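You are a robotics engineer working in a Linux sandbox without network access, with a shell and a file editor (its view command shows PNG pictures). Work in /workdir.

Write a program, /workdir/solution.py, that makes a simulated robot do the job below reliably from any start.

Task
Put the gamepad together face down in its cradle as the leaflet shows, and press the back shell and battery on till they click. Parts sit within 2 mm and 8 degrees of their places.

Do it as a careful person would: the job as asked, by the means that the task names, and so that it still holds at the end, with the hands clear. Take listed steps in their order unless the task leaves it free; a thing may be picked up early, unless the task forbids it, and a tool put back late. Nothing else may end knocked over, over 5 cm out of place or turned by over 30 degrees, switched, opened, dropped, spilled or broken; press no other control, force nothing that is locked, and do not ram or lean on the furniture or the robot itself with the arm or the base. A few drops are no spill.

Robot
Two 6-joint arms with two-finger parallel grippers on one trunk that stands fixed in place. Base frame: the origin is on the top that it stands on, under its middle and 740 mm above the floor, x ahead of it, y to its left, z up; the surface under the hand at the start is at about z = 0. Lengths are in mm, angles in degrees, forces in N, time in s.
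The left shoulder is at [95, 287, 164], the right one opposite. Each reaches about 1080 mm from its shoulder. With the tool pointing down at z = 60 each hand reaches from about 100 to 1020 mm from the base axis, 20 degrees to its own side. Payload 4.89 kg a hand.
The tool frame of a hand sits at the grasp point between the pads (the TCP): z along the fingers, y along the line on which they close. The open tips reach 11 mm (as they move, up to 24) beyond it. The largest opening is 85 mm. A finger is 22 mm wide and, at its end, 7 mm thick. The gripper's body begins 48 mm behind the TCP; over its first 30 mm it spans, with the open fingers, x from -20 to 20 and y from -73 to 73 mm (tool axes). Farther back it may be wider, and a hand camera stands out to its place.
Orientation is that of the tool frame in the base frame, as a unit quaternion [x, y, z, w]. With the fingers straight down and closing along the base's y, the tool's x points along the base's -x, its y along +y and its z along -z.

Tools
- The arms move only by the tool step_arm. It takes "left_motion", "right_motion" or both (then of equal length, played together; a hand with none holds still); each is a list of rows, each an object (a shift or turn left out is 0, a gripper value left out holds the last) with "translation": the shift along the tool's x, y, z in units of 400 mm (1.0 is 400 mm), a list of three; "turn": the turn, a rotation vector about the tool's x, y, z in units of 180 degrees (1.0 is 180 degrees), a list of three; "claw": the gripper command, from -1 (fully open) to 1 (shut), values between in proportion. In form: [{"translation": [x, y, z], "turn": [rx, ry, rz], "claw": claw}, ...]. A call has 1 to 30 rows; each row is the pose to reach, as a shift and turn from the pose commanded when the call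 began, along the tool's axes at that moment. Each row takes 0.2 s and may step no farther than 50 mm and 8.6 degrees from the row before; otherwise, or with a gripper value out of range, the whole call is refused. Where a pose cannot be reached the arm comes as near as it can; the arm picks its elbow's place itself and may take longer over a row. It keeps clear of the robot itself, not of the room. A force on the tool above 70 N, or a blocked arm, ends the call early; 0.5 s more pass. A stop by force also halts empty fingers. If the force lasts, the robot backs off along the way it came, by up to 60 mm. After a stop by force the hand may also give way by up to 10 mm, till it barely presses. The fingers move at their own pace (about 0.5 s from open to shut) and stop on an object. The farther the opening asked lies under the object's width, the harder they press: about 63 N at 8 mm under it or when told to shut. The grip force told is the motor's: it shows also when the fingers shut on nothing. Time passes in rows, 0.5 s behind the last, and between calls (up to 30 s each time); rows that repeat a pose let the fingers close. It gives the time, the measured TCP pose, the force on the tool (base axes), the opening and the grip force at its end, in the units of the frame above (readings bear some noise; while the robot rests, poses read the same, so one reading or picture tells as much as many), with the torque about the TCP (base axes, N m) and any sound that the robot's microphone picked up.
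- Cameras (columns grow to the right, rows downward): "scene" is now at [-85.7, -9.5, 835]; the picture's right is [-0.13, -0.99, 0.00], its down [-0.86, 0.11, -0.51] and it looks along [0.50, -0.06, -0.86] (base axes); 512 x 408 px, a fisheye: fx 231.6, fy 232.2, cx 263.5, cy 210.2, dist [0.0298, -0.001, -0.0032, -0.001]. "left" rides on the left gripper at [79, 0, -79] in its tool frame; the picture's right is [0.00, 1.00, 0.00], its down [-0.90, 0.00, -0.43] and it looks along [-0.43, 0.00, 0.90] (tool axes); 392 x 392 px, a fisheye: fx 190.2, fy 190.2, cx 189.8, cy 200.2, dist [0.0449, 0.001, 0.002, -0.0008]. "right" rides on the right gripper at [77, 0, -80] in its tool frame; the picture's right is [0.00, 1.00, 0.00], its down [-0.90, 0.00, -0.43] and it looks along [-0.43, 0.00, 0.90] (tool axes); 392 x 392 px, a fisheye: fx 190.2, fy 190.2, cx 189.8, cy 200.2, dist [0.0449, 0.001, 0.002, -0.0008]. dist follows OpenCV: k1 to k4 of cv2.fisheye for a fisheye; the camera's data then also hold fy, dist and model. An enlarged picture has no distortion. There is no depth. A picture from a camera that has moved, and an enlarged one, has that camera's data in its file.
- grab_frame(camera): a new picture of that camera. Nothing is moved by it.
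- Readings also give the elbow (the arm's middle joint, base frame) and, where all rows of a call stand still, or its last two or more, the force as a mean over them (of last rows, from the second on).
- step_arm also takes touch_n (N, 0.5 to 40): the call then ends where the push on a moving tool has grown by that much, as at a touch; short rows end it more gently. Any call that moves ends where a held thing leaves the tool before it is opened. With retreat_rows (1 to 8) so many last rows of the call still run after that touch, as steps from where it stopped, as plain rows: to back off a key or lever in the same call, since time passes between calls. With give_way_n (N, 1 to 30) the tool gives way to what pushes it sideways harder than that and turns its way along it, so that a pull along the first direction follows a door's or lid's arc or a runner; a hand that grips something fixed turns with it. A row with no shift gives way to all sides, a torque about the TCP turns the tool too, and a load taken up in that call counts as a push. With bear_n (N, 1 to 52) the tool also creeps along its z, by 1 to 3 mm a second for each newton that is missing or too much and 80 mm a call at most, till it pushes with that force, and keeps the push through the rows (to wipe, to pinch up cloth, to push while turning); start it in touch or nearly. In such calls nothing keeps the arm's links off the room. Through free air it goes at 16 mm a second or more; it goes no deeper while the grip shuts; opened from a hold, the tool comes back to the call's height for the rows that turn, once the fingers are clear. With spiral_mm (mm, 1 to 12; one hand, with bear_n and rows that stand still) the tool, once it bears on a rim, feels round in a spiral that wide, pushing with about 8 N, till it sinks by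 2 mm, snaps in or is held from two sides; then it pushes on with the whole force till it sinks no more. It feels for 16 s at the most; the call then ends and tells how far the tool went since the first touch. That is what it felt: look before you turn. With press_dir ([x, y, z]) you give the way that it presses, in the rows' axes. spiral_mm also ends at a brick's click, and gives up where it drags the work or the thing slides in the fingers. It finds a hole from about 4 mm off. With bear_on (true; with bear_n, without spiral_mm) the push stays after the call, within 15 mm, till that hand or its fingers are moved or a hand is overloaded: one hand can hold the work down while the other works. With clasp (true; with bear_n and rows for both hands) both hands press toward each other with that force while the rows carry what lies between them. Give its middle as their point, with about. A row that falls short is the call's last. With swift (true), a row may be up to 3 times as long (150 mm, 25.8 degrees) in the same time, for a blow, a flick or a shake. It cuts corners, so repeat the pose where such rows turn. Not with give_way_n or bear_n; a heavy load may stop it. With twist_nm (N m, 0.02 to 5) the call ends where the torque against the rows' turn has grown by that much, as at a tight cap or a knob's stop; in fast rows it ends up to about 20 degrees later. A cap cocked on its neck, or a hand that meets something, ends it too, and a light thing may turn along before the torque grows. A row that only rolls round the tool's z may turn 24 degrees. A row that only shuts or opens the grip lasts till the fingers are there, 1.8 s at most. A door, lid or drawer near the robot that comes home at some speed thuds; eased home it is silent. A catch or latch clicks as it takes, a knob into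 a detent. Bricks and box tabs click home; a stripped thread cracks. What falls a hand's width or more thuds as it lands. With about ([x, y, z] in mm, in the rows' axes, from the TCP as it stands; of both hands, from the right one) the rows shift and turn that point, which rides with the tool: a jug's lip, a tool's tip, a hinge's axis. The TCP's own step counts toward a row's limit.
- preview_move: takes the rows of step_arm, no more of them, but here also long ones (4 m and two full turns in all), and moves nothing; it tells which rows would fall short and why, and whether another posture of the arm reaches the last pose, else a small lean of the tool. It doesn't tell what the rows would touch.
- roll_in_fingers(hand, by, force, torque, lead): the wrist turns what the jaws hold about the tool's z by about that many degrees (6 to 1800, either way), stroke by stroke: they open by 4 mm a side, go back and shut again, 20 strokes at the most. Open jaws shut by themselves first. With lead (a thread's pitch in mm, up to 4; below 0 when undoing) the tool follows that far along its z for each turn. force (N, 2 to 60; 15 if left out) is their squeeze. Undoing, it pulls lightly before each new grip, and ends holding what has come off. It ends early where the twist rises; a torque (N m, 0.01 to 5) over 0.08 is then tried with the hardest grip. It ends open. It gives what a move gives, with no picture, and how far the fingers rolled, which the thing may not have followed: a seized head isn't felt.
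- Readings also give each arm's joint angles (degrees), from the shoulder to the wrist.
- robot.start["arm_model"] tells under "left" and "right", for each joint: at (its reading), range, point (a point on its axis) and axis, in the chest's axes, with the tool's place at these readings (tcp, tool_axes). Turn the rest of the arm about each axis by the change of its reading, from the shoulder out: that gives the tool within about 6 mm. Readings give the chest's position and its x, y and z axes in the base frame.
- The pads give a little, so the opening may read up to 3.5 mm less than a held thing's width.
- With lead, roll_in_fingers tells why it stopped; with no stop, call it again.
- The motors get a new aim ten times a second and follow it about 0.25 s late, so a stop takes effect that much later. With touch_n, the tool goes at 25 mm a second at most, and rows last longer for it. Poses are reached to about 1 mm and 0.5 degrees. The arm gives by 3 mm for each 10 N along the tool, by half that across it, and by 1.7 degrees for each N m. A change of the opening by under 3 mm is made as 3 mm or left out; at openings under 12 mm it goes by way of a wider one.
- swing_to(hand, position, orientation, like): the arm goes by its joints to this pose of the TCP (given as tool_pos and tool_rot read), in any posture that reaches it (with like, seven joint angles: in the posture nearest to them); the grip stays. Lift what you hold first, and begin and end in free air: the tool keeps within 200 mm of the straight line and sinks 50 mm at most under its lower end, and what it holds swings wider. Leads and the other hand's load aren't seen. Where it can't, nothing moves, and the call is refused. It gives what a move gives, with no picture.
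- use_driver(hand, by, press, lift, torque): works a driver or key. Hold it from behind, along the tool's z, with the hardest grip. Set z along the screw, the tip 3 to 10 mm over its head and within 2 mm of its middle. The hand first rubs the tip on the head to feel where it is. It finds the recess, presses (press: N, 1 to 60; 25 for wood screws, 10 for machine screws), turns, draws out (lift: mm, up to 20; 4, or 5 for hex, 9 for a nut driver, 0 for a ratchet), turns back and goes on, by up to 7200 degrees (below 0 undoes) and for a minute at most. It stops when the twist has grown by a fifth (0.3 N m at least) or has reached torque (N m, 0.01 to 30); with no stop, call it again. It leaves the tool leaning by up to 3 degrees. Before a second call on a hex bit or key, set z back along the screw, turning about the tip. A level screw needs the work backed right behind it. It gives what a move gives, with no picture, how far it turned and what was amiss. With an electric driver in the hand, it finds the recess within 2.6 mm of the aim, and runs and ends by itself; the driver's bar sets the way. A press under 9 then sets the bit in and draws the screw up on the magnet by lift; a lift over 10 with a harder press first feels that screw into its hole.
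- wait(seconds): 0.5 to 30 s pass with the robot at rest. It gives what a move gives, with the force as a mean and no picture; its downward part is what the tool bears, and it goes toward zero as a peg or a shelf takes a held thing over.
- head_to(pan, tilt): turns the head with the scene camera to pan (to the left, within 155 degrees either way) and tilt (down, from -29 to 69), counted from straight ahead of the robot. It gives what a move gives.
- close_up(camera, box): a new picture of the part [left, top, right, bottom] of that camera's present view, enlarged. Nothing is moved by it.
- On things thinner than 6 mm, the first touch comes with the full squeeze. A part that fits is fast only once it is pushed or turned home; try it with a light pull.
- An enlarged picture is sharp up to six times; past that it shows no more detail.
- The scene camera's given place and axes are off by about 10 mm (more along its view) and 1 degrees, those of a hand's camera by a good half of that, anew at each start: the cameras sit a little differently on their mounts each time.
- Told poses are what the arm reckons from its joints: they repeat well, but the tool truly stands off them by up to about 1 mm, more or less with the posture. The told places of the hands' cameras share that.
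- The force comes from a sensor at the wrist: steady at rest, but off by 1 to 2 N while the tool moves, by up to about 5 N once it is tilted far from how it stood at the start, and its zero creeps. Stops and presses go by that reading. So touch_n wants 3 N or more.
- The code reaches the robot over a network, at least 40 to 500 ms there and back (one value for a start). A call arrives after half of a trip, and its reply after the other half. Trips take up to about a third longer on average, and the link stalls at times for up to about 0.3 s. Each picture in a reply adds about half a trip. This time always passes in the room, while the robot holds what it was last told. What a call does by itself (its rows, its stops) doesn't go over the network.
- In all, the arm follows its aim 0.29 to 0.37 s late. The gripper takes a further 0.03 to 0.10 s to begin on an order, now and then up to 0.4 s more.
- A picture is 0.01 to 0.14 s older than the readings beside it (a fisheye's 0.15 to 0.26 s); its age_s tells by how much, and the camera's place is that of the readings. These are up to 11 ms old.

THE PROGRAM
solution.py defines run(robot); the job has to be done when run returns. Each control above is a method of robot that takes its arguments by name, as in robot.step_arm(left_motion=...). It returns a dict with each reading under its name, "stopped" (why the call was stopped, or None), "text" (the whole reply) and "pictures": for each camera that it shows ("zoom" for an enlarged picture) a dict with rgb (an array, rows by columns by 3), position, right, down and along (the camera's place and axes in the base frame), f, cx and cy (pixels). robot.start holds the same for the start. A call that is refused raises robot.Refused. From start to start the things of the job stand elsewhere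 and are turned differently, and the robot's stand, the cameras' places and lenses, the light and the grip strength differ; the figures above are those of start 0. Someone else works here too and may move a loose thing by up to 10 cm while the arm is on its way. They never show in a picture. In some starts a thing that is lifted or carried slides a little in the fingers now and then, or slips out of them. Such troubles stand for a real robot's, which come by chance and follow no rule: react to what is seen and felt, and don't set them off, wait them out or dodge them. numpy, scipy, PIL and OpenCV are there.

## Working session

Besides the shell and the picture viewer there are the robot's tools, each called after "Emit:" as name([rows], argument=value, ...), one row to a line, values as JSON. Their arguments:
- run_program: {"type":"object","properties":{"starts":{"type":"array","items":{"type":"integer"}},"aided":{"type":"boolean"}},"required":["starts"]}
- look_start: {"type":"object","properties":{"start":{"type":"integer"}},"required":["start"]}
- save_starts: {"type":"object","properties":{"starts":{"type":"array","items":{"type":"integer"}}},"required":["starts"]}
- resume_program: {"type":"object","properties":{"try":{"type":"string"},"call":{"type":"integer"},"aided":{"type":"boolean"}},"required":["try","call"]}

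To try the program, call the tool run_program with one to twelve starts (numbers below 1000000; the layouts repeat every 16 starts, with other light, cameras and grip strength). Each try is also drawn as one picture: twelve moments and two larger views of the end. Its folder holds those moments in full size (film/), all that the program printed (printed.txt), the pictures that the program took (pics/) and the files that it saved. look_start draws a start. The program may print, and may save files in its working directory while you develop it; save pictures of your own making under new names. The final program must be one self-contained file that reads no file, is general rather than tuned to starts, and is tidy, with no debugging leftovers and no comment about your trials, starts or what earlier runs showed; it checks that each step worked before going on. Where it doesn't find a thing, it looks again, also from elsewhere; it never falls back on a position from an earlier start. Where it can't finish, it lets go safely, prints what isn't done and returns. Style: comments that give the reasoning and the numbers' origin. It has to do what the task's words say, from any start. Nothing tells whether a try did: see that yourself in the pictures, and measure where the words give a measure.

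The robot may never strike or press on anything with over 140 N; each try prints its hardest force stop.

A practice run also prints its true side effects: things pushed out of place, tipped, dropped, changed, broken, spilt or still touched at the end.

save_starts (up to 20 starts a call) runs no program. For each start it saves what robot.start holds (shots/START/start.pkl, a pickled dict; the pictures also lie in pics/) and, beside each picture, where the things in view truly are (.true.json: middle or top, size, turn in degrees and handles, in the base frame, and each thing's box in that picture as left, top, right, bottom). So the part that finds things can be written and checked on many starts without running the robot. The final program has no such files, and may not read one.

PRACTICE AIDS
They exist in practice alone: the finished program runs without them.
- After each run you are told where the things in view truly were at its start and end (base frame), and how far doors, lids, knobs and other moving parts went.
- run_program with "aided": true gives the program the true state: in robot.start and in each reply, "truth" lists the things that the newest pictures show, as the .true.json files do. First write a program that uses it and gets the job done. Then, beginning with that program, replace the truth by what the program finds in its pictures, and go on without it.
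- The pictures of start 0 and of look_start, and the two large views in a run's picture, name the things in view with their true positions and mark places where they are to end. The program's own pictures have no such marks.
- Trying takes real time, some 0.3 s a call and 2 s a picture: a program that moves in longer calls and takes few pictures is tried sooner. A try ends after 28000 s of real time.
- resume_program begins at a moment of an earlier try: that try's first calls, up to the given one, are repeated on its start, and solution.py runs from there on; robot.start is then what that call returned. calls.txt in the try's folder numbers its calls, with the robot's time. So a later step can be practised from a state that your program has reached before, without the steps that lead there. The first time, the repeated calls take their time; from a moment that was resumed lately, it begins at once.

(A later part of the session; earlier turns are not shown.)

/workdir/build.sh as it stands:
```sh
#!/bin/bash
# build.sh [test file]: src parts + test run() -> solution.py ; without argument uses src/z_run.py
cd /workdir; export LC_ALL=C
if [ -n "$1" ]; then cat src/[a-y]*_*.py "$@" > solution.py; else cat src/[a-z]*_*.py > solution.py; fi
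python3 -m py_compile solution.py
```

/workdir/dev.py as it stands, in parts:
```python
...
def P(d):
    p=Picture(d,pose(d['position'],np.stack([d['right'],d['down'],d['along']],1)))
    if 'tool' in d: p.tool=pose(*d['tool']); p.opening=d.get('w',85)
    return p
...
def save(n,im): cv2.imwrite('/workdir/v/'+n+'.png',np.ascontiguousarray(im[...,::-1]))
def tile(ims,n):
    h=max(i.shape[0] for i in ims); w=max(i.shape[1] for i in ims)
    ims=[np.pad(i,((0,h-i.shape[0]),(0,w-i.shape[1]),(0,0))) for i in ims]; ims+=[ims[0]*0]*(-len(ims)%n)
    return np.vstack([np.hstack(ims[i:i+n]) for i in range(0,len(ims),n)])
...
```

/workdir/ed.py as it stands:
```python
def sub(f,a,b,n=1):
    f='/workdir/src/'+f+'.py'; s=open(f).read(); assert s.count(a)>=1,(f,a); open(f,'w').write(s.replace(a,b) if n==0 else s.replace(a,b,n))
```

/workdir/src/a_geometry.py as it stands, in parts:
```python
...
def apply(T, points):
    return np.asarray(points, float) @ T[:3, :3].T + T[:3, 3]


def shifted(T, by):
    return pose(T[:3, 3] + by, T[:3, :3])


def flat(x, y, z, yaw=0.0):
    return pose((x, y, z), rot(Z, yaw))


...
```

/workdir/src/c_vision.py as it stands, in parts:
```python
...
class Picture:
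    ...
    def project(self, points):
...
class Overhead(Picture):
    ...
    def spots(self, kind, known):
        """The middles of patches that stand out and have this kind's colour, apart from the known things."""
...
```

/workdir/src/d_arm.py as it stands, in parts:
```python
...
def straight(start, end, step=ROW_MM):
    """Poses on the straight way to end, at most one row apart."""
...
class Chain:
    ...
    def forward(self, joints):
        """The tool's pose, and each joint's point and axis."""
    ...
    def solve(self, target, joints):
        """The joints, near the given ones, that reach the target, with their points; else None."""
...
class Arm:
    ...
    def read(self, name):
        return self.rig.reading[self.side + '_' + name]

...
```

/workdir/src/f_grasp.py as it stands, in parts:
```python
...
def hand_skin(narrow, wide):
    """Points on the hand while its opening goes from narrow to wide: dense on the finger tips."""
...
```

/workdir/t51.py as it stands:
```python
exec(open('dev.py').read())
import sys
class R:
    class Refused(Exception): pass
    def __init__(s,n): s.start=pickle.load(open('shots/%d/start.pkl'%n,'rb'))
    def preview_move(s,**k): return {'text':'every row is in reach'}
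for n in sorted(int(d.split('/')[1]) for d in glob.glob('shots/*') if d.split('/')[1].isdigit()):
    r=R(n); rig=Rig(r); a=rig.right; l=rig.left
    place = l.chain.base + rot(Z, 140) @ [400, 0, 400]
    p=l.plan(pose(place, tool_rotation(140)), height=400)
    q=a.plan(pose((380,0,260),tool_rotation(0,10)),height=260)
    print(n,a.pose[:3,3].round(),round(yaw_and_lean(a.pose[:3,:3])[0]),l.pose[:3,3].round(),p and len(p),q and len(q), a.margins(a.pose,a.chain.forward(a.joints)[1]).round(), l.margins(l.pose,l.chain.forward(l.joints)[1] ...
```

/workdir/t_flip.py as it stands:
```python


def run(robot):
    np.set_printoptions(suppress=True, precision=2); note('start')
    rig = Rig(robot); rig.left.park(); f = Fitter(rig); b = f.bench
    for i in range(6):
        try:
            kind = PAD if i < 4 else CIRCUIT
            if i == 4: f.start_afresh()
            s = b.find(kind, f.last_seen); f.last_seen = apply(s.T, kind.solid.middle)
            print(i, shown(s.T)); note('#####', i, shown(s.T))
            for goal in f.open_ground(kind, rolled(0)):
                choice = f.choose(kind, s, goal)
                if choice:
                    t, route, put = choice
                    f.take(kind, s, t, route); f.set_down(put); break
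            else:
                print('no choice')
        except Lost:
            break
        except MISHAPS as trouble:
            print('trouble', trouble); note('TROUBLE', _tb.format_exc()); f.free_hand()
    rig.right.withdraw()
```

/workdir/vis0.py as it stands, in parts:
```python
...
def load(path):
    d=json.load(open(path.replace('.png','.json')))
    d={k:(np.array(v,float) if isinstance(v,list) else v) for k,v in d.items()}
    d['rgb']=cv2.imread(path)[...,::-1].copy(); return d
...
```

Emit:
run_program(starts=[33,70,59,52])

```text
start 33: the program crashed; ended at 28 s after 16 calls; force stops 0; side effects: none; picture: runs/045_start33/film.png
truly, at the start (base frame, mm): gamepad face shell middle [390.0, 95.0, 26.0], turned -90.0 degrees; cross key middle [297.0, 201.0, 11.0], turned -65.0 degrees; orange gamepad button middle [134.0, -105.0, 6.0], turned -6.0 degrees; pink gamepad button middle [268.0, 155.0, 16.0], turned -30.0 degrees; blue gamepad button middle [206.0, 178.0, 16.0], turned 63.0 degrees; menu key strip middle [180.0, 106.0, 5.0], turned -100.0 degrees; shoulder key middle [82.0, 195.0, 5.0], turned -26.0 degrees; shoulder key middle [350.0, 203.0, 5.0], turned -147.0 degrees; small vibration motor middle [123.0, 85.0, 9.0], turned 58.0 degrees; small vibration motor middle [177.0, -166.0, 9.0], turned 79.0 degrees; rubber contact pad middle [228.0, -245.0, 21.0], turned -90.0 degrees; rubber contact pad middle [228.0, -310.0, 21.0], turned -90.0 degrees; gamepad circuit board middle [300.0, -310.0, 23.0], turned -90.0 degrees; gamepad back shell middle [407.0, -300.0, 19.0], turned -91.0 degrees; clip-on battery middle [356.0, -120.0, 17.0], turned -34.0 degrees; hinges case middle [657.0, -615.0, 32.0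], turned -95.0 degrees
truly, at the end (base frame, mm): gamepad face shell middle [390.0, 95.0, 26.0], turned -90.0 degrees; cross key middle [296.0, 201.0, 11.0], turned -66.0 degrees; orange gamepad button middle [134.0, -105.0, 6.0], turned -6.0 degrees; green gamepad button middle [99.0, -73.0, 6.0], turned 156.0 degrees; pink gamepad button middle [268.0, 155.0, 16.0], turned -30.0 degrees; blue gamepad button middle [206.0, 178.0, 16.0], turned 63.0 degrees; white gamepad button middle [49.0, 108.0, 6.0], turned -17.0 degrees; menu key strip middle [180.0, 106.0, 5.0], turned -100.0 degrees; shoulder key middle [82.0, 195.0, 5.0], turned -26.0 degrees; shoulder key middle [350.0, 203.0, 5.0], turned -147.0 degrees; small vibration motor middle [123.0, 85.0, 9.0], turned 58.0 degrees; small vibration motor middle [177.0, -166.0, 9.0], turned 79.0 degrees; rubber contact pad middle [228.0, -245.0, 21.0], turned -90.0 degrees; rubber contact pad middle [228.0, -310.0, 21.0], turned -90.0 degrees; gamepad circuit board middle [300.0, -310.0, 23.0], turned -90.0 degrees; gamepad back shell middle [405.0, -300.0, 19.0], turned -90.0 degrees
Traceback (most recent call last):
  File "solution.py", line 2328, in run
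    rig = Rig(robot); rig.left.park(); f = Fitter(rig); b = f.bench
                                           ~~~~~~^^^^^
  File "solution.py", line 1820, in __init__
    self.bench = Bench(rig)
                 ~~~~~^^^^^
  File "solution.py", line 1447, in __init__
    rough = find_cradle(rig)
  File "solution.py", line 1336, in find_cradle
    raise Failed('the cradle is not to be seen')
<run_path>.Failed: the cradle is not to be seen

start 70: the program crashed; ended at 98 s after 63 calls; force stops 0; side effects: springs case was pushed out of place; fuses case was pushed out of place; picture: runs/045_start70/film.png
truly, at the start (base frame, mm): gamepad face shell middle [432.0, 110.0, 23.0], turned -95.0 degrees; cross key middle [58.0, -110.0, 6.0], turned 174.0 degrees; orange gamepad button middle [190.0, 228.0, 6.0], turned 105.0 degrees; green gamepad button middle [352.0, 116.0, 16.0], turned -127.0 degrees; pink gamepad button middle [218.0, 128.0, 16.0], turned 88.0 degrees; white gamepad button middle [338.0, 184.0, 16.0], turned -170.0 degrees; menu key strip middle [295.0, 138.0, 16.0], turned 98.0 degrees; shoulder key middle [277.0, 205.0, 5.0], turned -166.0 degrees; small vibration motor middle [169.0, 153.0, 9.0], turned 139.0 degrees; small vibration motor middle [264.0, 154.0, 19.0], turned 110.0 degrees; rubber contact pad middle [228.0, -245.0, 21.0], turned -90.0 degrees; rubber contact pad middle [228.0, -310.0, 21.0], turned -90.0 degrees; gamepad circuit board middle [300.0, -310.0, 23.0], turned -90.0 degrees; gamepad back shell middle [395.0, -310.0, 19.0], turned -90.0 degrees; clip-on battery middle [442.0, -85.0, 17.0], turned -173.0 degrees; fuses case middle [667.0, 242.0, 32.0], turned -92.0 degrees
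truly, at the end (base frame, mm): gamepad face shell middle [417.0, 117.0, 26.0], turned -92.0 degrees; cross key middle [58.0, -110.0, 6.0], turned 174.0 degrees; orange gamepad button middle [190.0, 228.0, 6.0], turned 105.0 degrees; green gamepad button middle [352.0, 116.0, 16.0], turned -127.0 degrees; pink gamepad button middle [218.0, 128.0, 16.0], turned 88.0 degrees; white gamepad button middle [338.0, 184.0, 16.0], turned -170.0 degrees; menu key strip middle [295.0, 138.0, 16.0], turned 98.0 degrees; shoulder key middle [277.0, 205.0, 5.0], turned -166.0 degrees; shoulder key middle [56.0, 97.0, 5.0], turned -133.0 degrees; small vibration motor middle [169.0, 153.0, 9.0], turned 139.0 degrees; small vibration motor middle [264.0, 154.0, 19.0], turned 110.0 degrees; rubber contact pad middle [228.0, -245.0, 21.0], turned -90.0 degrees; rubber contact pad middle [228.0, -310.0, 21.0], turned -90.0 degrees; gamepad circuit board middle [300.0, -310.0, 23.0], turned -90.0 degrees; gamepad back shell middle [395.0, -310.0, 19.0], turned -90.0 degrees; clip-on battery middle [418.0, -69.0, 17.0], turned -137.0 degrees
0 [227.87, -244.71, 19.21] y90.0 t0.0
Traceback (most recent call last):
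  File "solution.py", line 2339, in run
    f.take(kind, s, t, route); f.set_down(put); break
    ~~~~~~^^^^^^^^^^^^^^^^^^^
  File "solution.py", line 1894, in take
    rows = straight(arm.aim, above, 4) + straight(above, take, 1.5) + feeling * straight(take, shifted(take, -3 * Z), 1)
                                                                      ~~~~~~~~^~~~~~~~~~~~~~~~~~~~~~~~~~~~~~~~~~~~~~~~~~
TypeError: can't multiply sequence by non-int of type 'numpy.bool'

start 59: the program crashed; ended at 96 s after 64 calls; force stops 0; side effects: none; picture: runs/045_start59/film.png
truly, at the start (base frame, mm): gamepad face shell middle [402.0, 126.0, 26.0], turned -79.0 degrees; cross key middle [240.0, 209.0, 16.0], turned -97.0 degrees; pink gamepad button middle [341.0, 268.0, 6.0], turned -57.0 degrees; white gamepad button middle [300.0, 70.0, 16.0], turned 65.0 degrees; small vibration motor middle [340.0, 228.0, 19.0], turned -178.0 degrees; rubber contact pad middle [228.0, -195.0, 21.0], turned -90.0 degrees; rubber contact pad middle [228.0, -260.0, 21.0], turned -90.0 degrees; gamepad circuit board middle [300.0, -260.0, 23.0], turned -90.0 degrees; gamepad back shell middle [395.0, -260.0, 19.0], turned -90.0 degrees; clip-on battery middle [412.0, -111.0, 17.0], turned -127.0 degrees; fuses case middle [667.0, 292.0, 32.0], turned -92.0 degrees; gamepad leaflet middle [587.0, -130.0, 133.0], turned -90.0 degrees; springs case middle [660.0, 460.0, 32.0], turned -87.0 degrees; hinges case middle [657.0, -565.0, 32.0], turned -95.0 degrees; duster middle [299.0, 385.0, 23.0], its own corners [[287.0, 473.0, 25.0], [280.0, 387.0, 5.0], [260.0, 329.0, 10.0], [378.0, 386.0, 6.0]], 19% lying open; rag tub middle [290.0, 385.0, 20.0], turned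 -90.0 degrees
truly, at the end (base frame, mm): gamepad face shell middle [402.0, 126.0, 26.0], turned -79.0 degrees; cross key middle [240.0, 209.0, 16.0], turned -97.0 degrees; pink gamepad button middle [341.0, 268.0, 6.0], turned -57.0 degrees; white gamepad button middle [300.0, 70.0, 16.0], turned 65.0 degrees; small vibration motor middle [340.0, 228.0, 19.0], turned -178.0 degrees; rubber contact pad middle [228.0, -195.0, 21.0], turned -90.0 degrees; rubber contact pad middle [228.0, -260.0, 21.0], turned -90.0 degrees; gamepad circuit board middle [300.0, -260.0, 23.0], turned -90.0 degrees; gamepad back shell middle [395.0, -260.0, 19.0], turned -90.0 degrees; clip-on battery middle [412.0, -111.0, 17.0], turned -127.0 degrees; gamepad cradle middle [255.0, -60.0, 20.0], turned -90.0 degrees; gamepad kit board middle [320.0, -60.0, 10.0], turned -90.0 degrees; gamepad leaflet middle [587.0, -130.0, 133.0], turned -90.0 degrees
0 [228.2, -194.79, 19.05] y89.9 t0.0
Traceback (most recent call last):
  File "solution.py", line 2339, in run
    f.take(kind, s, t, route); f.set_down(put); break
    ~~~~~~^^^^^^^^^^^^^^^^^^^
  File "solution.py", line 1894, in take
    rows = straight(arm.aim, above, 4) + straight(above, take, 1.5) + feeling * straight(take, shifted(take, -3 * Z), 1)
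                                                                      ~~~~~~~~^~~~~~~~~~~~~~~~~~~~~~~~~~~~~~~~~~~~~~~~~~
TypeError: can't multiply sequence by non-int of type 'numpy.bool'

start 52: the program crashed; ended at 112 s after 75 calls; force stops 0; side effects: none; picture: runs/045_start52/film.png
truly, at the start (base frame, mm): gamepad face shell middle [390.0, 295.0, 26.0], turned -90.0 degrees; cross key middle [237.0, 223.0, 16.0], turned -122.0 degrees; orange gamepad button middle [140.0, 121.0, 6.0], turned 73.0 degrees; green gamepad button middle [233.0, 401.0, 7.0], turned 167.0 degrees; pink gamepad button middle [364.0, 404.0, 6.0], turned -15.0 degrees; blue gamepad button middle [132.0, 197.0, 6.0], turned -100.0 degrees; shoulder key middle [271.0, 352.0, 15.0], turned -90.0 degrees; small vibration motor middle [165.0, 315.0, 9.0], turned -92.0 degrees; small vibration motor middle [176.0, 275.0, 9.0], turned 83.0 degrees; rubber contact pad middle [228.0, -45.0, 21.0], turned -90.0 degrees; rubber contact pad middle [228.0, -110.0, 21.0], turned -90.0 degrees; gamepad circuit board middle [300.0, -110.0, 23.0], turned -90.0 degrees; gamepad back shell middle [395.0, -110.0, 19.0], turned -90.0 degrees; clip-on battery middle [422.0, 35.0, 17.0], turned 82.0 degrees; gamepad leaflet middle [614.0, 75.0, 133.0], turned -90.0 degrees; duster middle [299.0, 535.0, 23.0], its own corners [[287.0, 623.0, 25.0], [280.0, 537.0, 5.0], [260.0, 479.0, 10.0], [378.0, 536.0, 6.0]], 19% lying open
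truly, at the end (base frame, mm): gamepad face shell middle [390.0, 295.0, 26.0], turned -90.0 degrees; cross key middle [237.0, 223.0, 16.0], turned -122.0 degrees; orange gamepad button middle [140.0, 121.0, 6.0], turned 73.0 degrees; green gamepad button middle [233.0, 401.0, 7.0], turned 167.0 degrees; pink gamepad button middle [364.0, 404.0, 6.0], turned -15.0 degrees; blue gamepad button middle [132.0, 197.0, 6.0], turned -100.0 degrees; shoulder key middle [271.0, 352.0, 15.0], turned -90.0 degrees; small vibration motor middle [165.0, 315.0, 9.0], turned -92.0 degrees; small vibration motor middle [176.0, 275.0, 9.0], turned 83.0 degrees; rubber contact pad middle [228.0, -45.0, 21.0], turned -90.0 degrees; rubber contact pad middle [228.0, -110.0, 21.0], turned -90.0 degrees; gamepad circuit board middle [300.0, -110.0, 23.0], turned -90.0 degrees; gamepad back shell middle [395.0, -110.0, 19.0], turned -90.0 degrees; clip-on battery middle [422.0, 35.0, 17.0], turned 82.0 degrees; gamepad cradle middle [255.0, 90.0, 20.0], turned -90.0 degrees; gamepad kit board middle [320.0, 90.0, 10.0], turned -90.0 degrees
0 [228.14, -45.22, 19.12] y90.1 t0.0
Traceback (most recent call last):
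  File "solution.py", line 2339, in run
    f.take(kind, s, t, route); f.set_down(put); break
    ~~~~~~^^^^^^^^^^^^^^^^^^^
  File "solution.py", line 1894, in take
    rows = straight(arm.aim, above, 4) + straight(above, take, 1.5) + feeling * straight(take, shifted(take, -3 * Z), 1)
                                                                      ~~~~~~~~^~~~~~~~~~~~~~~~~~~~~~~~~~~~~~~~~~~~~~~~~~
TypeError: can't multiply sequence by non-int of type 'numpy.bool'
```

View /workdir/runs/045_start70/film.png

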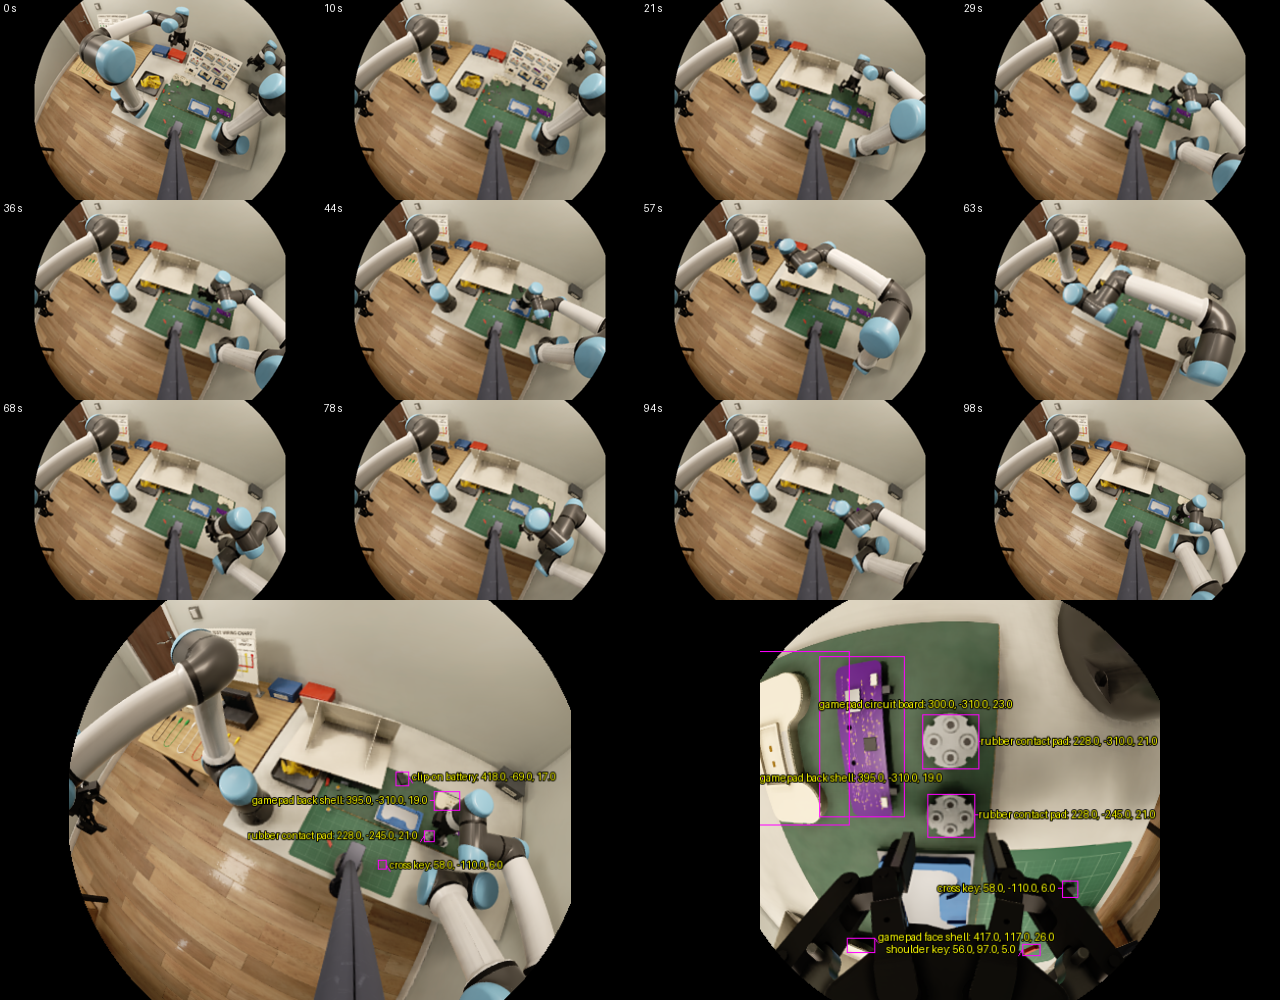

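View /workdir/runs/045_start33/film.png

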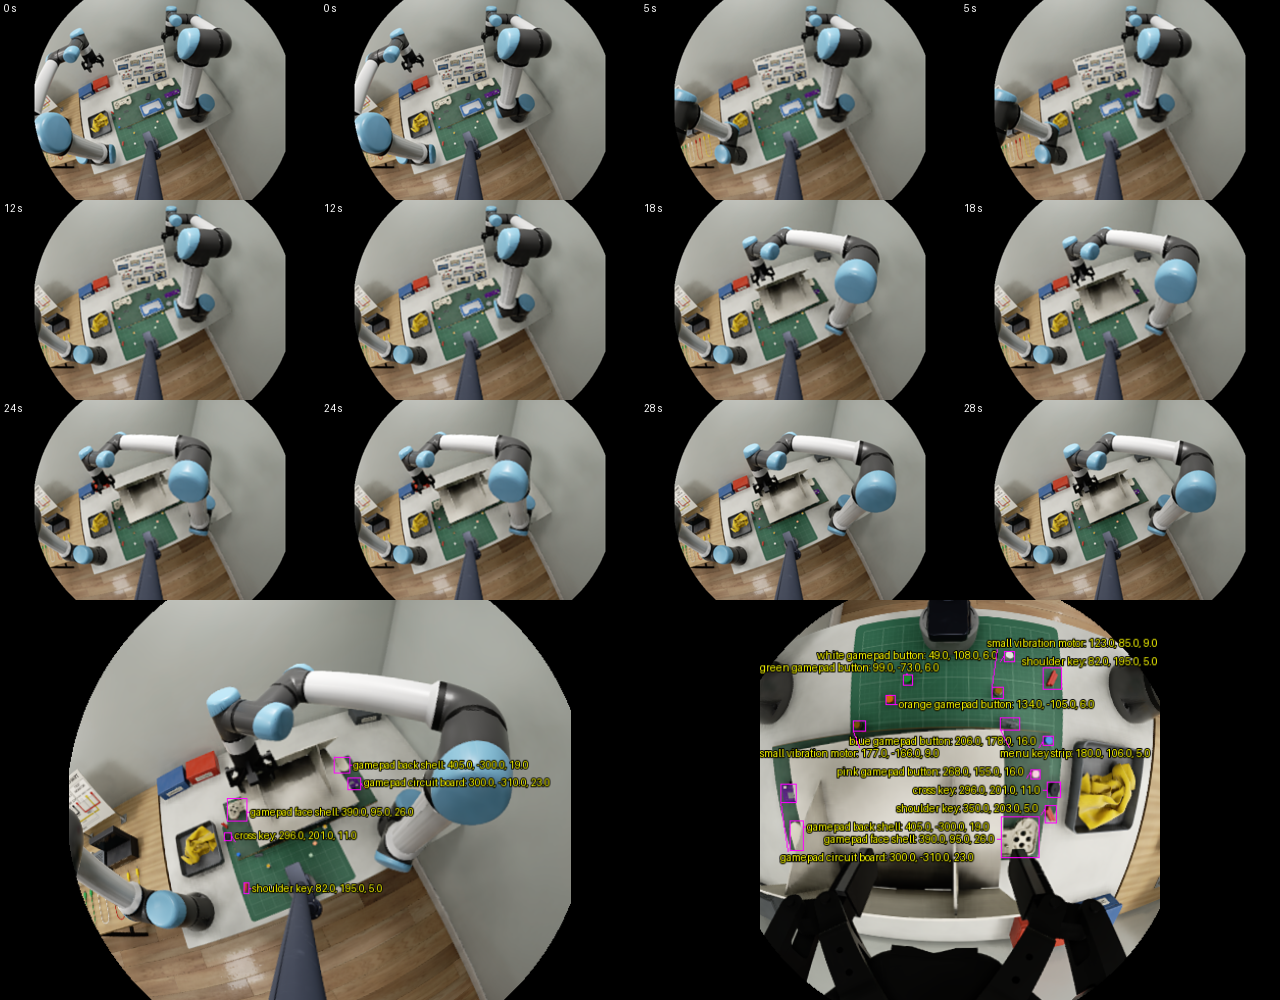

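```bash
cd /workdir && cat runs/045_start33/calls.txt | cut -c1-200; ls runs/045_start33/pics runs/045_start70/film; head -12 runs/045_start70/calls.txt | cut -c1-200
```

```text
1 0.3 s preview_move
2 5.2 s step_arm
3 10.2 s step_arm
4 12.1 s step_arm
5 12.4 s preview_move
6 16.8 s step_arm
7 17.0 s grab_frame
8 17.7 s preview_move
9 20.0 s step_arm
10 20.3 s grab_frame
11 20.9 s preview_move
12 23.8 s step_arm
13 24.1 s grab_frame
14 24.8 s preview_move
15 27.1 s step_arm
16 27.4 s grab_frame
runs/045_start33/pics:
000_left.json
000_left.png
000_right.json
000_right.png
000_scene.json
000_scene.png
009_right.json
009_right.png
013_right.json
013_right.png
017_right.json
017_right.png
020_right.json
020_right.png

runs/045_start70/film:
00_0s.png
01_10s.png
02_21s.png
03_29s.png
04_36s.png
05_44s.png
06_57s.png
07_63s.png
08_68s.png
09_78s.png
10_94s.png
11_98s.png
1 0.2 s preview_move
2 4.9 s step_arm
3 10.3 s step_arm
4 10.4 s preview_move
5 14.6 s step_arm
6 14.7 s grab_frame
7 15.1 s close_up
8 15.6 s preview_move
9 18.0 s step_arm
10 18.1 s close_up
11 18.4 s preview_move
12 20.4 s step_arm
```

```bash
cd /workdir && python3 - <<'E'
import json,glob
seen={}
for d in sorted(glob.glob('shots/*'),key=lambda d:int(d.split('/')[1]) if d.split('/')[1].isdigit() else -1):
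    n=d.split('/')[1]
    if not n.isdigit(): continue
    out={}
    for f in glob.glob(d+'/pics/*.true.json'):
        j=json.load(open(f))
        for t in (j if isinstance(j,list) else j.get('things',j)):
            if isinstance(t,dict) and ('leaflet' in t.get('name','') or 'cradle' in t.get('name','')): out[t['name']]={k:v for k,v in t.items() if k not in('box','name')}
    if int(n)<16 or int(n) in (33,70): print(n,out)
E
```

```text
0 {'gamepad leaflet': {'centre': [587.0, -78.0, 133.0], 'size': [420.0, 193.0, 265.0], 'yaw': -89.0, 'tilt': 0, 'foot_top_z': [0.0, 265.0]}}
1 {'gamepad leaflet': {'centre': [575.0, -163.0, 133.0], 'size': [420.0, 193.0, 265.0], 'yaw': -92.0, 'tilt': 0, 'foot_top_z': [0.0, 265.0]}}
2 {'gamepad leaflet': {'centre': [613.0, -20.0, 133.0], 'size': [420.0, 193.0, 265.0], 'yaw': -88.0, 'tilt': 0, 'foot_top_z': [0.0, 265.0]}}
3 {}
4 {'gamepad leaflet': {'centre': [614.0, 75.0, 133.0], 'size': [420.0, 193.0, 265.0], 'yaw': -90.0, 'tilt': 0, 'foot_top_z': [0.0, 265.0]}}
5 {'gamepad leaflet': {'centre': [585.0, 11.0, 133.0], 'size': [420.0, 193.0, 265.0], 'yaw': -86.0, 'tilt': 0, 'foot_top_z': [0.0, 265.0]}}
6 {}
7 {'gamepad leaflet': {'centre': [603.0, 12.0, 133.0], 'size': [420.0, 193.0, 265.0], 'yaw': -85.0, 'tilt': 0, 'foot_top_z': [0.0, 265.0]}, 'gamepad cradle': {'centre': [255.0, -10.0, 20.0], 'size': [180.0, 104.0, 19.0], 'yaw': -90.0, 'tilt': 0, 'foot_top_z': [10.0, 29.0]}}
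8 {'gamepad leaflet': {'centre': [589.0, -22.0, 133.0], 'size': [420.0, 193.0, 265.0], 'yaw': -87.0, 'tilt': 0, 'foot_top_z': [0.0, 265.0]}}
9 {}
10 {'gamepad leaflet': {'centre': [588.0, 25.0, 133.0], 'size': [420.0, 193.0, 265.0], 'yaw': -85.0, 'tilt': 0, 'foot_top_z': [0.0, 265.0]}, 'gamepad cradle': {'centre': [255.0, -10.0, 20.0], 'size': [180.0, 104.0, 19.0], 'yaw': -90.0, 'tilt': 0, 'foot_top_z': [10.0, 29.0]}}
11 {}
12 {'gamepad leaflet': {'centre': [599.0, -105.0, 133.0], 'size': [420.0, 193.0, 265.0], 'yaw': -86.0, 'tilt': 0, 'foot_top_z': [0.0, 265.0]}, 'gamepad cradle': {'centre': [255.0, -10.0, 20.0], 'size': [180.0, 104.0, 19.0], 'yaw': -90.0, 'tilt': 0, 'foot_top_z': [10.0, 29.0]}}
13 {'gamepad leaflet': {'centre': [608.0, -34.0, 133.0], 'size': [420.0, 193.0, 265.0], 'yaw': -90.0, 'tilt': 0, 'foot_top_z': [0.0, 265.0]}}
14 {'gamepad leaflet': {'centre': [601.0, -125.0, 133.0], 'size': [420.0, 193.0, 265.0], 'yaw': -95.0, 'tilt': 0, 'foot_top_z': [0.0, 265.0]}}
15 {'gamepad leaflet': {'centre': [610.0, 33.0, 133.0], 'size': [420.0, 193.0, 265.0], 'yaw': -89.0, 'tilt': 0, 'foot_top_z': [0.0, 265.0]}}
33 {}
70 {}
```

View /workdir/runs/045_start70/pics/000_right.png

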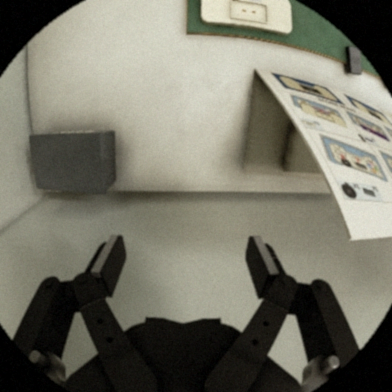

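View /workdir/runs/045_start33/pics/000_scene.png

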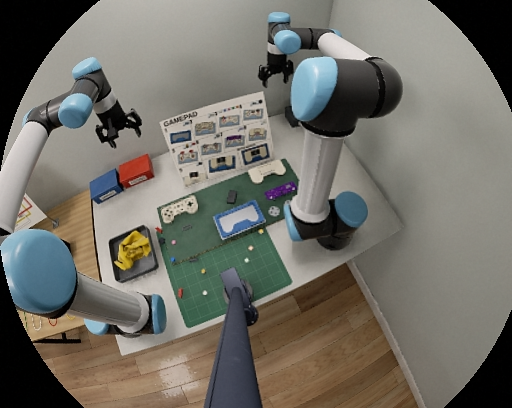

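```bash
cd /workdir && cat > t54.py <<'E'
exec(open('dev.py').read())
import json
ims=[]
for n,c,yaw in ((0,(587,-78),1),(1,(575,-163),-2),(14,(601,-125),-5),(7,(603,12),5)):
    st=pickle.load(open('shots/%d/start.pkl'%n,'rb'))
    for cam in ('scene','right'):
        p=P(st['pictures'][cam]); s=1.6 if cam=='scene' else 1.66
        im=cv2.resize(p.rgb,None,fx=s,fy=s,interpolation=cv2.INTER_CUBIC)
        T=flat(*c,0,yaw)
        for dx,col in ((135,(255,0,0)),(170,(0,0,255))):
            pts=[[-96.5,-210,0],[-96.5+dx,-210,265],[-96.5+dx,210,265],[-96.5,210,0],[-96.5,-210,0]]
            line=np.vstack([np.linspace(a,b,30) for a,b in zip(pts,pts[1:])])
            cv2.polylines(im,[np.round((p.project(apply(T,line))+.5)*s*8).astype(np.int32)],False,col,1,cv2.LINE_AA,3)
        ims.append(im[:450,150:650] if cam=='scene' else im[100:550,75:575])
save('a',tile(ims,4))
E
python3 t54.py
```

```text
(no output)
```

View /workdir/v/a.png

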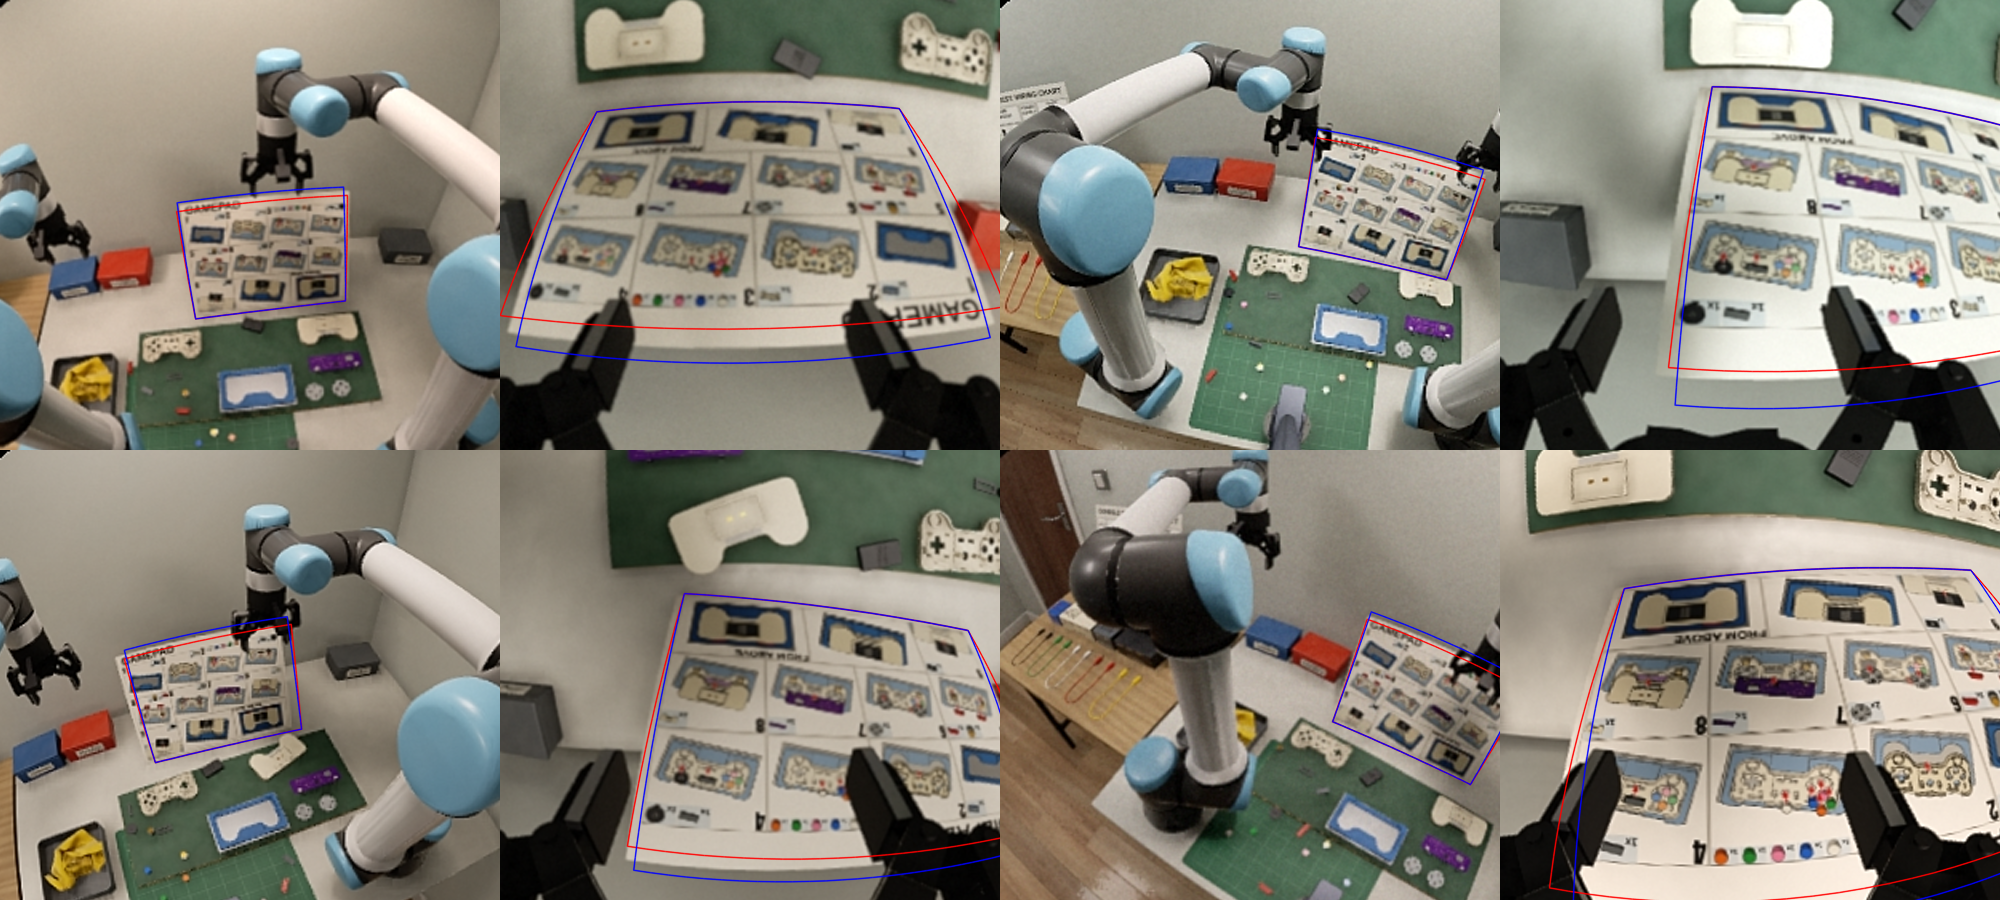

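```bash
cd /workdir && python3 - <<'E'
from ed import sub
sub('d_arm', """            least = np.minimum(self.margins(self.pose, self.chain.forward(joints)[1]) - 5, 0)
        for T in poses:
            solved = self.chain.solve(T, joints)
            if solved is None or (self.margins(T, solved[1]) < least).any():
                return None
            joints = solved[0]
        return joints
""", """            least = np.minimum(self.margins(self.pose, self.chain.forward(joints)[1]) - 5, 0)
        for T in poses:
            solved = self.chain.solve(T, joints)
            if solved is None:
                return None
            joints, margins = solved[0], self.margins(T, solved[1])
            if (margins < least).any():
                return None
            least = np.clip(margins - 5, least, 0)
        return joints
""")
sub('d_arm', """        # The leaflet leans back from x = 480 on the table to x = 650 at its top, 265 mm up.
""", """        # The leaflet leans back from x = 480 on the table to x = 625 at its top, 265 mm up.
        # Up there a light knock would topple it, so 25 mm more are kept free.
""")
sub('d_arm', "np.maximum(spots[:, 2] - 265, 480 + 0.64 * spots[:, 2] - spots[:, 0])", "np.maximum(spots[:, 2] - 290, 480 + 0.45 * spots[:, 2] - spots[:, 0])")
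sub('d_arm', "POLE_ROOM = 230.0 ", "OVER_ALL_Z = 350.0                   # and one that clears the leaflet too, beside which the hand may start\nPOLE_ROOM = 230.0 ")
sub('d_arm', "(400, 320)):", "(400, OVER_ALL_Z)):")
sub('d_arm', "MISHAPS = (Failed, ArithmeticError, LookupError, ValueError, cv2.error)", "MISHAPS = (Failed, ArithmeticError, LookupError, TypeError, ValueError, cv2.error)")
sub('e_bench', "opening=85, height=260)", "opening=85, height=OVER_ALL_Z)")
sub('g_work', """        rows = straight(arm.aim, above, 4) + straight(above, take, 1.5) + feeling * straight(take, shifted(take, -3 * Z), 1)
""", """        rows = straight(arm.aim, above, 4) + straight(above, take, 1.5)
        if feeling:
            rows += straight(take, shifted(take, -3 * Z), 1)
""")
E
sed -i 's/height=260)/height=OVER_ALL_Z)/' t51.py
cat >> t51.py <<'E'
    if q:
        def near(T):
            pts=apply(T,hand_skin(85,85)); return np.maximum(pts[:,2]-265,470+.577*pts[:,2]-pts[:,0]).min()
        print('      clearance', [round(near(T)) for T in q[:8]], [round(near(T)) for T in p[:6]])
E
python3 t51.py | cut -c1-150; ./build.sh t_flip.py
```

```text
0 [553. -91. 346.] 0 [525. 404. 256.] 33 10 [389.  72. 339.  67. 129.] [297. 726. 834.  55.  64.]
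      clearance [101, 129, 157, 173, 200, 226, 252, 235] [96, 117, 137, 158, 157, 159]
1 [ 555. -335.  294.] 0 [554.  84. 257.] 50 15 [336.   4.  95.  43.  76.] [299. 539. 514.  26.  39.]
      clearance [84, 100, 105, 113, 124, 138, 155, 159] [67, 88, 108, 129, 124, 124]
2 [ 549. -116.  295.] 0 [499. 375. 306.] 32 11 [337.  64. 314.  49.  77.] [348. 719. 805. 103. 112.]
      clearance [90, 106, 132, 157, 174, 199, 226, 252] [148, 166, 184, 179, 178, 180]
3 [383.  64. 313.] 0 [452. 485. 285.] 26 6 [355.  91. 494. 222. 232.] [327. 692. 915. 142. 150.]
      clearance [269, 260, 252, 235, 218, 201] [185, 207, 229, 235, 242, 252]
4 [561.   4. 301.] 0 [434. 490. 272.] 27 10 [343. 113. 434.  39.  83.] [314. 683. 920. 153. 162.]
      clearance [79, 93, 131, 158, 190, 222, 252, 235] [191, 209, 228, 246, 252, 258]
5 [ 549. -116.  295.] 0 [521. 290. 256.] 37 11 [337.  64. 314.  49.  77.] [298. 730. 720.  59.  68.]
      clearance [90, 106, 132, 157, 174, 199, 226, 252] [100, 121, 141, 162, 152, 145]
6 [ 552. -289.  340.] 0 [547. 234. 257.] 41 13 [381.  40. 141.  66. 121.] [299. 689. 664.  33.  42.]
      clearance [103, 112, 124, 138, 155, 160, 180, 202] [74, 95, 116, 136, 124, 124]
7 [557. -72. 268.] 0 [603. 537. 332.] 34 12 [310.  81. 358.  28.  50.] [374. 765. 967.  27. 114.]
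      clearance [66, 81, 97, 126, 156, 173, 199, 226] [90, 124, 124, 124, 124, 136]
8 [558. -57. 348.] 0 [571. 477. 328.] 33 9 [391.  85. 373.  64. 131.] [370. 742. 907.  42. 110.]
      clearance [96, 132, 157, 189, 221, 252, 235, 218] [91, 124, 124, 126, 137, 151]
9 [ 535. -167.  349.] 0 [638. 306. 264.] 44 10 [391.  49. 263.  87. 131.] [306. 733. 736. -42.  46.]
      clearance [119, 140, 157, 176, 199, 225, 252, 235] [22, 56, 90, 124, 124, 124]
10 [ 541. -148.  252.] 0 [636. 368. 282.] 40 12 [294.  56. 282.  37.  46.] [324. 742. 798. -23.  64.]
      clearance [76, 95, 114, 137, 157, 175, 199, 225] [45, 85, 124, 124, 124, 124]
11 [ 584. -289.  308.] 0 [495. 265. 354.] 35 15 [350.  40. 141.  20.  90.] [396. 720. 695. 130. 139.]
      clearance [58, 74, 82, 95, 111, 129, 149, 156] [175, 189, 175, 165, 159, 155]
12 [557. -70. 282.] 0 [587. 468. 322.] 34 11 [325.  81. 360.  35.  65.] [365. 746. 898.  23. 105.]
      clearance [78, 98, 127, 156, 173, 200, 226, 252] [85, 124, 124, 124, 124, 133]
13 [ 547. -124.  347.] 0 [654. 331. 302.] 43 10 [388.  61. 306.  74. 128.] [344. 738. 761.  -3.  84.]
      clearance [107, 132, 157, 174, 199, 226, 252, 235] [59, 91, 124, 124, 124, 124]
14 [ 501. -252.  321.] 0 [523. 204. 346.] 39 12 [363.  39. 178. 108. 117.] [388. 659. 634.  98. 128.]
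      clearance [153, 160, 161, 170, 181, 195, 212, 231] [145, 161, 145, 132, 124, 124]
15 [ 513. -228.  282.] 0 [661. 313. 293.] 44 12 [323.  40. 202.  79.  88.] [335. 735. 743. -12.  75.]
      clearance [122, 142, 153, 158, 171, 188, 207, 228] [53, 88, 124, 124, 124, 124]
33 [ 649. -445.  274.] 0 [538. 159. 330.] 43 20 [315. -86. -15. -31.  55.] [373. 614. 589.  76. 113.]
      clearance [36, 74, 74, 74, 74, 73, 73, 73] [125, 146, 128, 124, 124, 124]
35 [474.  24. 322.] 0 [497. 552. 261.] 29 7 [364.  97. 454. 136. 145.] [303. 729. 982.  85.  94.]
      clearance [178, 203, 228, 252, 235, 218, 201] [123, 144, 166, 186, 197, 210]
36 [389.  11. 354.] 0 [430. 566. 326.] 23 5 [395.  61. 441. 235. 245.] [367. 689. 996. 182. 190.]
      clearance [259, 252, 235, 218, 201] [229, 251, 264, 278, 296, 316]
43 [ 631. -249.  285.] 0 [623. 316. 295.] 41 15 [327.  48. 181. -20.  67.] [337. 734. 746. -10.  77.]
      clearance [42, 74, 74, 74, 84, 108, 133, 154] [54, 89, 124, 124, 124, 124]
46 [ 473. -301.  306.] 0 [578. 220. 257.] 44 14 [349.  31. 129. 130. 139.] [298. 675. 650.   2.  38.]
      clearance [166, 179, 176, 176, 178, 183, 191, 202] [43, 64, 88, 124, 124, 124]
49 [ 593. -308.  316.] 0 [548. 120. 337.] 46 14 [358.  24. 122.  14.  98.] [380. 575. 550.  68. 120.]
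      clearance [74, 74, 86, 102, 121, 142, 154, 173] [117, 135, 124, 124, 124, 124]
51 [388.   5. 344.] 0 [526. 582. 322.] 29 6 [386.  57. 435. 231. 240.] [ 365.  746. 1012.   84.  105.]
      clearance [263, 258, 252, 235, 218, 201] [135, 158, 170, 186, 204, 224]
52 [468.  82. 326.] 0 [418. 494. 308.] 26 8 [368. 129. 512. 144. 152.] [350. 671. 924. 185. 193.]
      clearance [184, 202, 219, 236, 252, 235, 218, 201] [227, 245, 262, 267, 273, 282]
54 [ 509. -236.  289.] 0 [588. 219. 250.] 44 13 [331.  40. 194.  86.  94.] [291. 674. 649. -11.  31.]
      clearance [128, 145, 154, 158, 167, 180, 195, 212] [30, 52, 86, 124, 124, 124]
59 [ 600. -247.  300.] 0 [638. 326. 269.] 43 14 [342.  46. 183.  -0.  82.] [311. 736. 756. -36.  51.]
      clearance [49, 74, 74, 91, 112, 135, 155, 171] [25, 58, 91, 124, 124, 124]
62 [ 622. -421.  292.] 0 [576. 162. 312.] 46 18 [335. -65.   9. -13.  75.] [355. 618. 592.  29.  95.]
      clearance [45, 74, 74, 74, 73, 73, 79, 97] [74, 95, 124, 124, 124, 124]
65 [ 584. -375.  318.] 0 [568. 177. 299.] 44 16 [360. -28.  55.  24. 100.] [341. 632. 607.  32.  81.]
      clearance [74, 75, 82, 91, 103, 117, 133, 152] [77, 96, 124, 124, 124, 124]
67 [475.   9. 338.] 0 [452. 462. 293.] 27 7 [380.  89. 439. 142. 152.] [335. 693. 892. 144. 153.]
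      clearance [177, 203, 228, 252, 235, 218, 201] [187, 207, 228, 232, 236, 245]
68 [473.  47. 295.] 0 [419. 498. 277.] 27 8 [336. 111. 477. 125. 133.] [319. 673. 928. 171. 179.]
      clearance [163, 179, 204, 229, 252, 235, 218, 201] [209, 226, 244, 262, 267, 273]
70 [ 675. -405.  249.] 0 [522. 205. 267.] 41 20 [291. -56.  25. -56.  31.] [309. 660. 635.  63.  72.]
      clearance [7, 40, 74, 74, 74, 73, 73, 73] [104, 123, 142, 161, 145, 132]
75 [ 659. -216.  262.] 0 [520. 210. 347.] 39 16 [304.  57. 214. -43.  44.] [389. 666. 640. 101. 129.]
      clearance [15, 45, 74, 74, 74, 73, 96, 124] [148, 163, 148, 135, 126, 124]
81 [ 470. -307.  344.] 0 [553.  91. 285.] 49 13 [387.  26. 123. 150. 159.] [328. 545. 521.  40.  68.]
      clearance [182, 178, 177, 179, 184, 191, 202, 216] [86, 108, 130, 124, 124, 124]
86 [ 579. -282.  294.] 0 [570. 252. 313.] 41 14 [336.  42. 148.  18.  76.] [355. 707. 682.  36.  95.]
      clearance [59, 75, 88, 103, 121, 141, 154, 173] [80, 97, 124, 124, 124, 124]
91 [ 581. -228.  312.] 0 [578. 210. 295.] 43 12 [354.  47. 202.  24.  94.] [336. 665. 640.  20.  76.]
      clearance [74, 91, 112, 135, 155, 170, 196, 224] [66, 89, 124, 124, 124, 124]
97 [ 464. -370.  280.] 0 [556.  75. 320.] 50 16 [322. -18.  60. 127. 135.] [362. 530. 505.  53. 102.]
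      clearance [167, 188, 180, 174, 171, 171, 174, 180] [97, 112, 128, 124, 124, 124]
102 [ 617. -388.  341.] 0 [573. 188. 339.] 43 17 [383. -40.  42.  36. 123.] [381. 643. 618.  44. 121.]
      clearance [74, 74, 74, 73, 74, 89, 106, 125] [93, 124, 124, 124, 124, 124]
```

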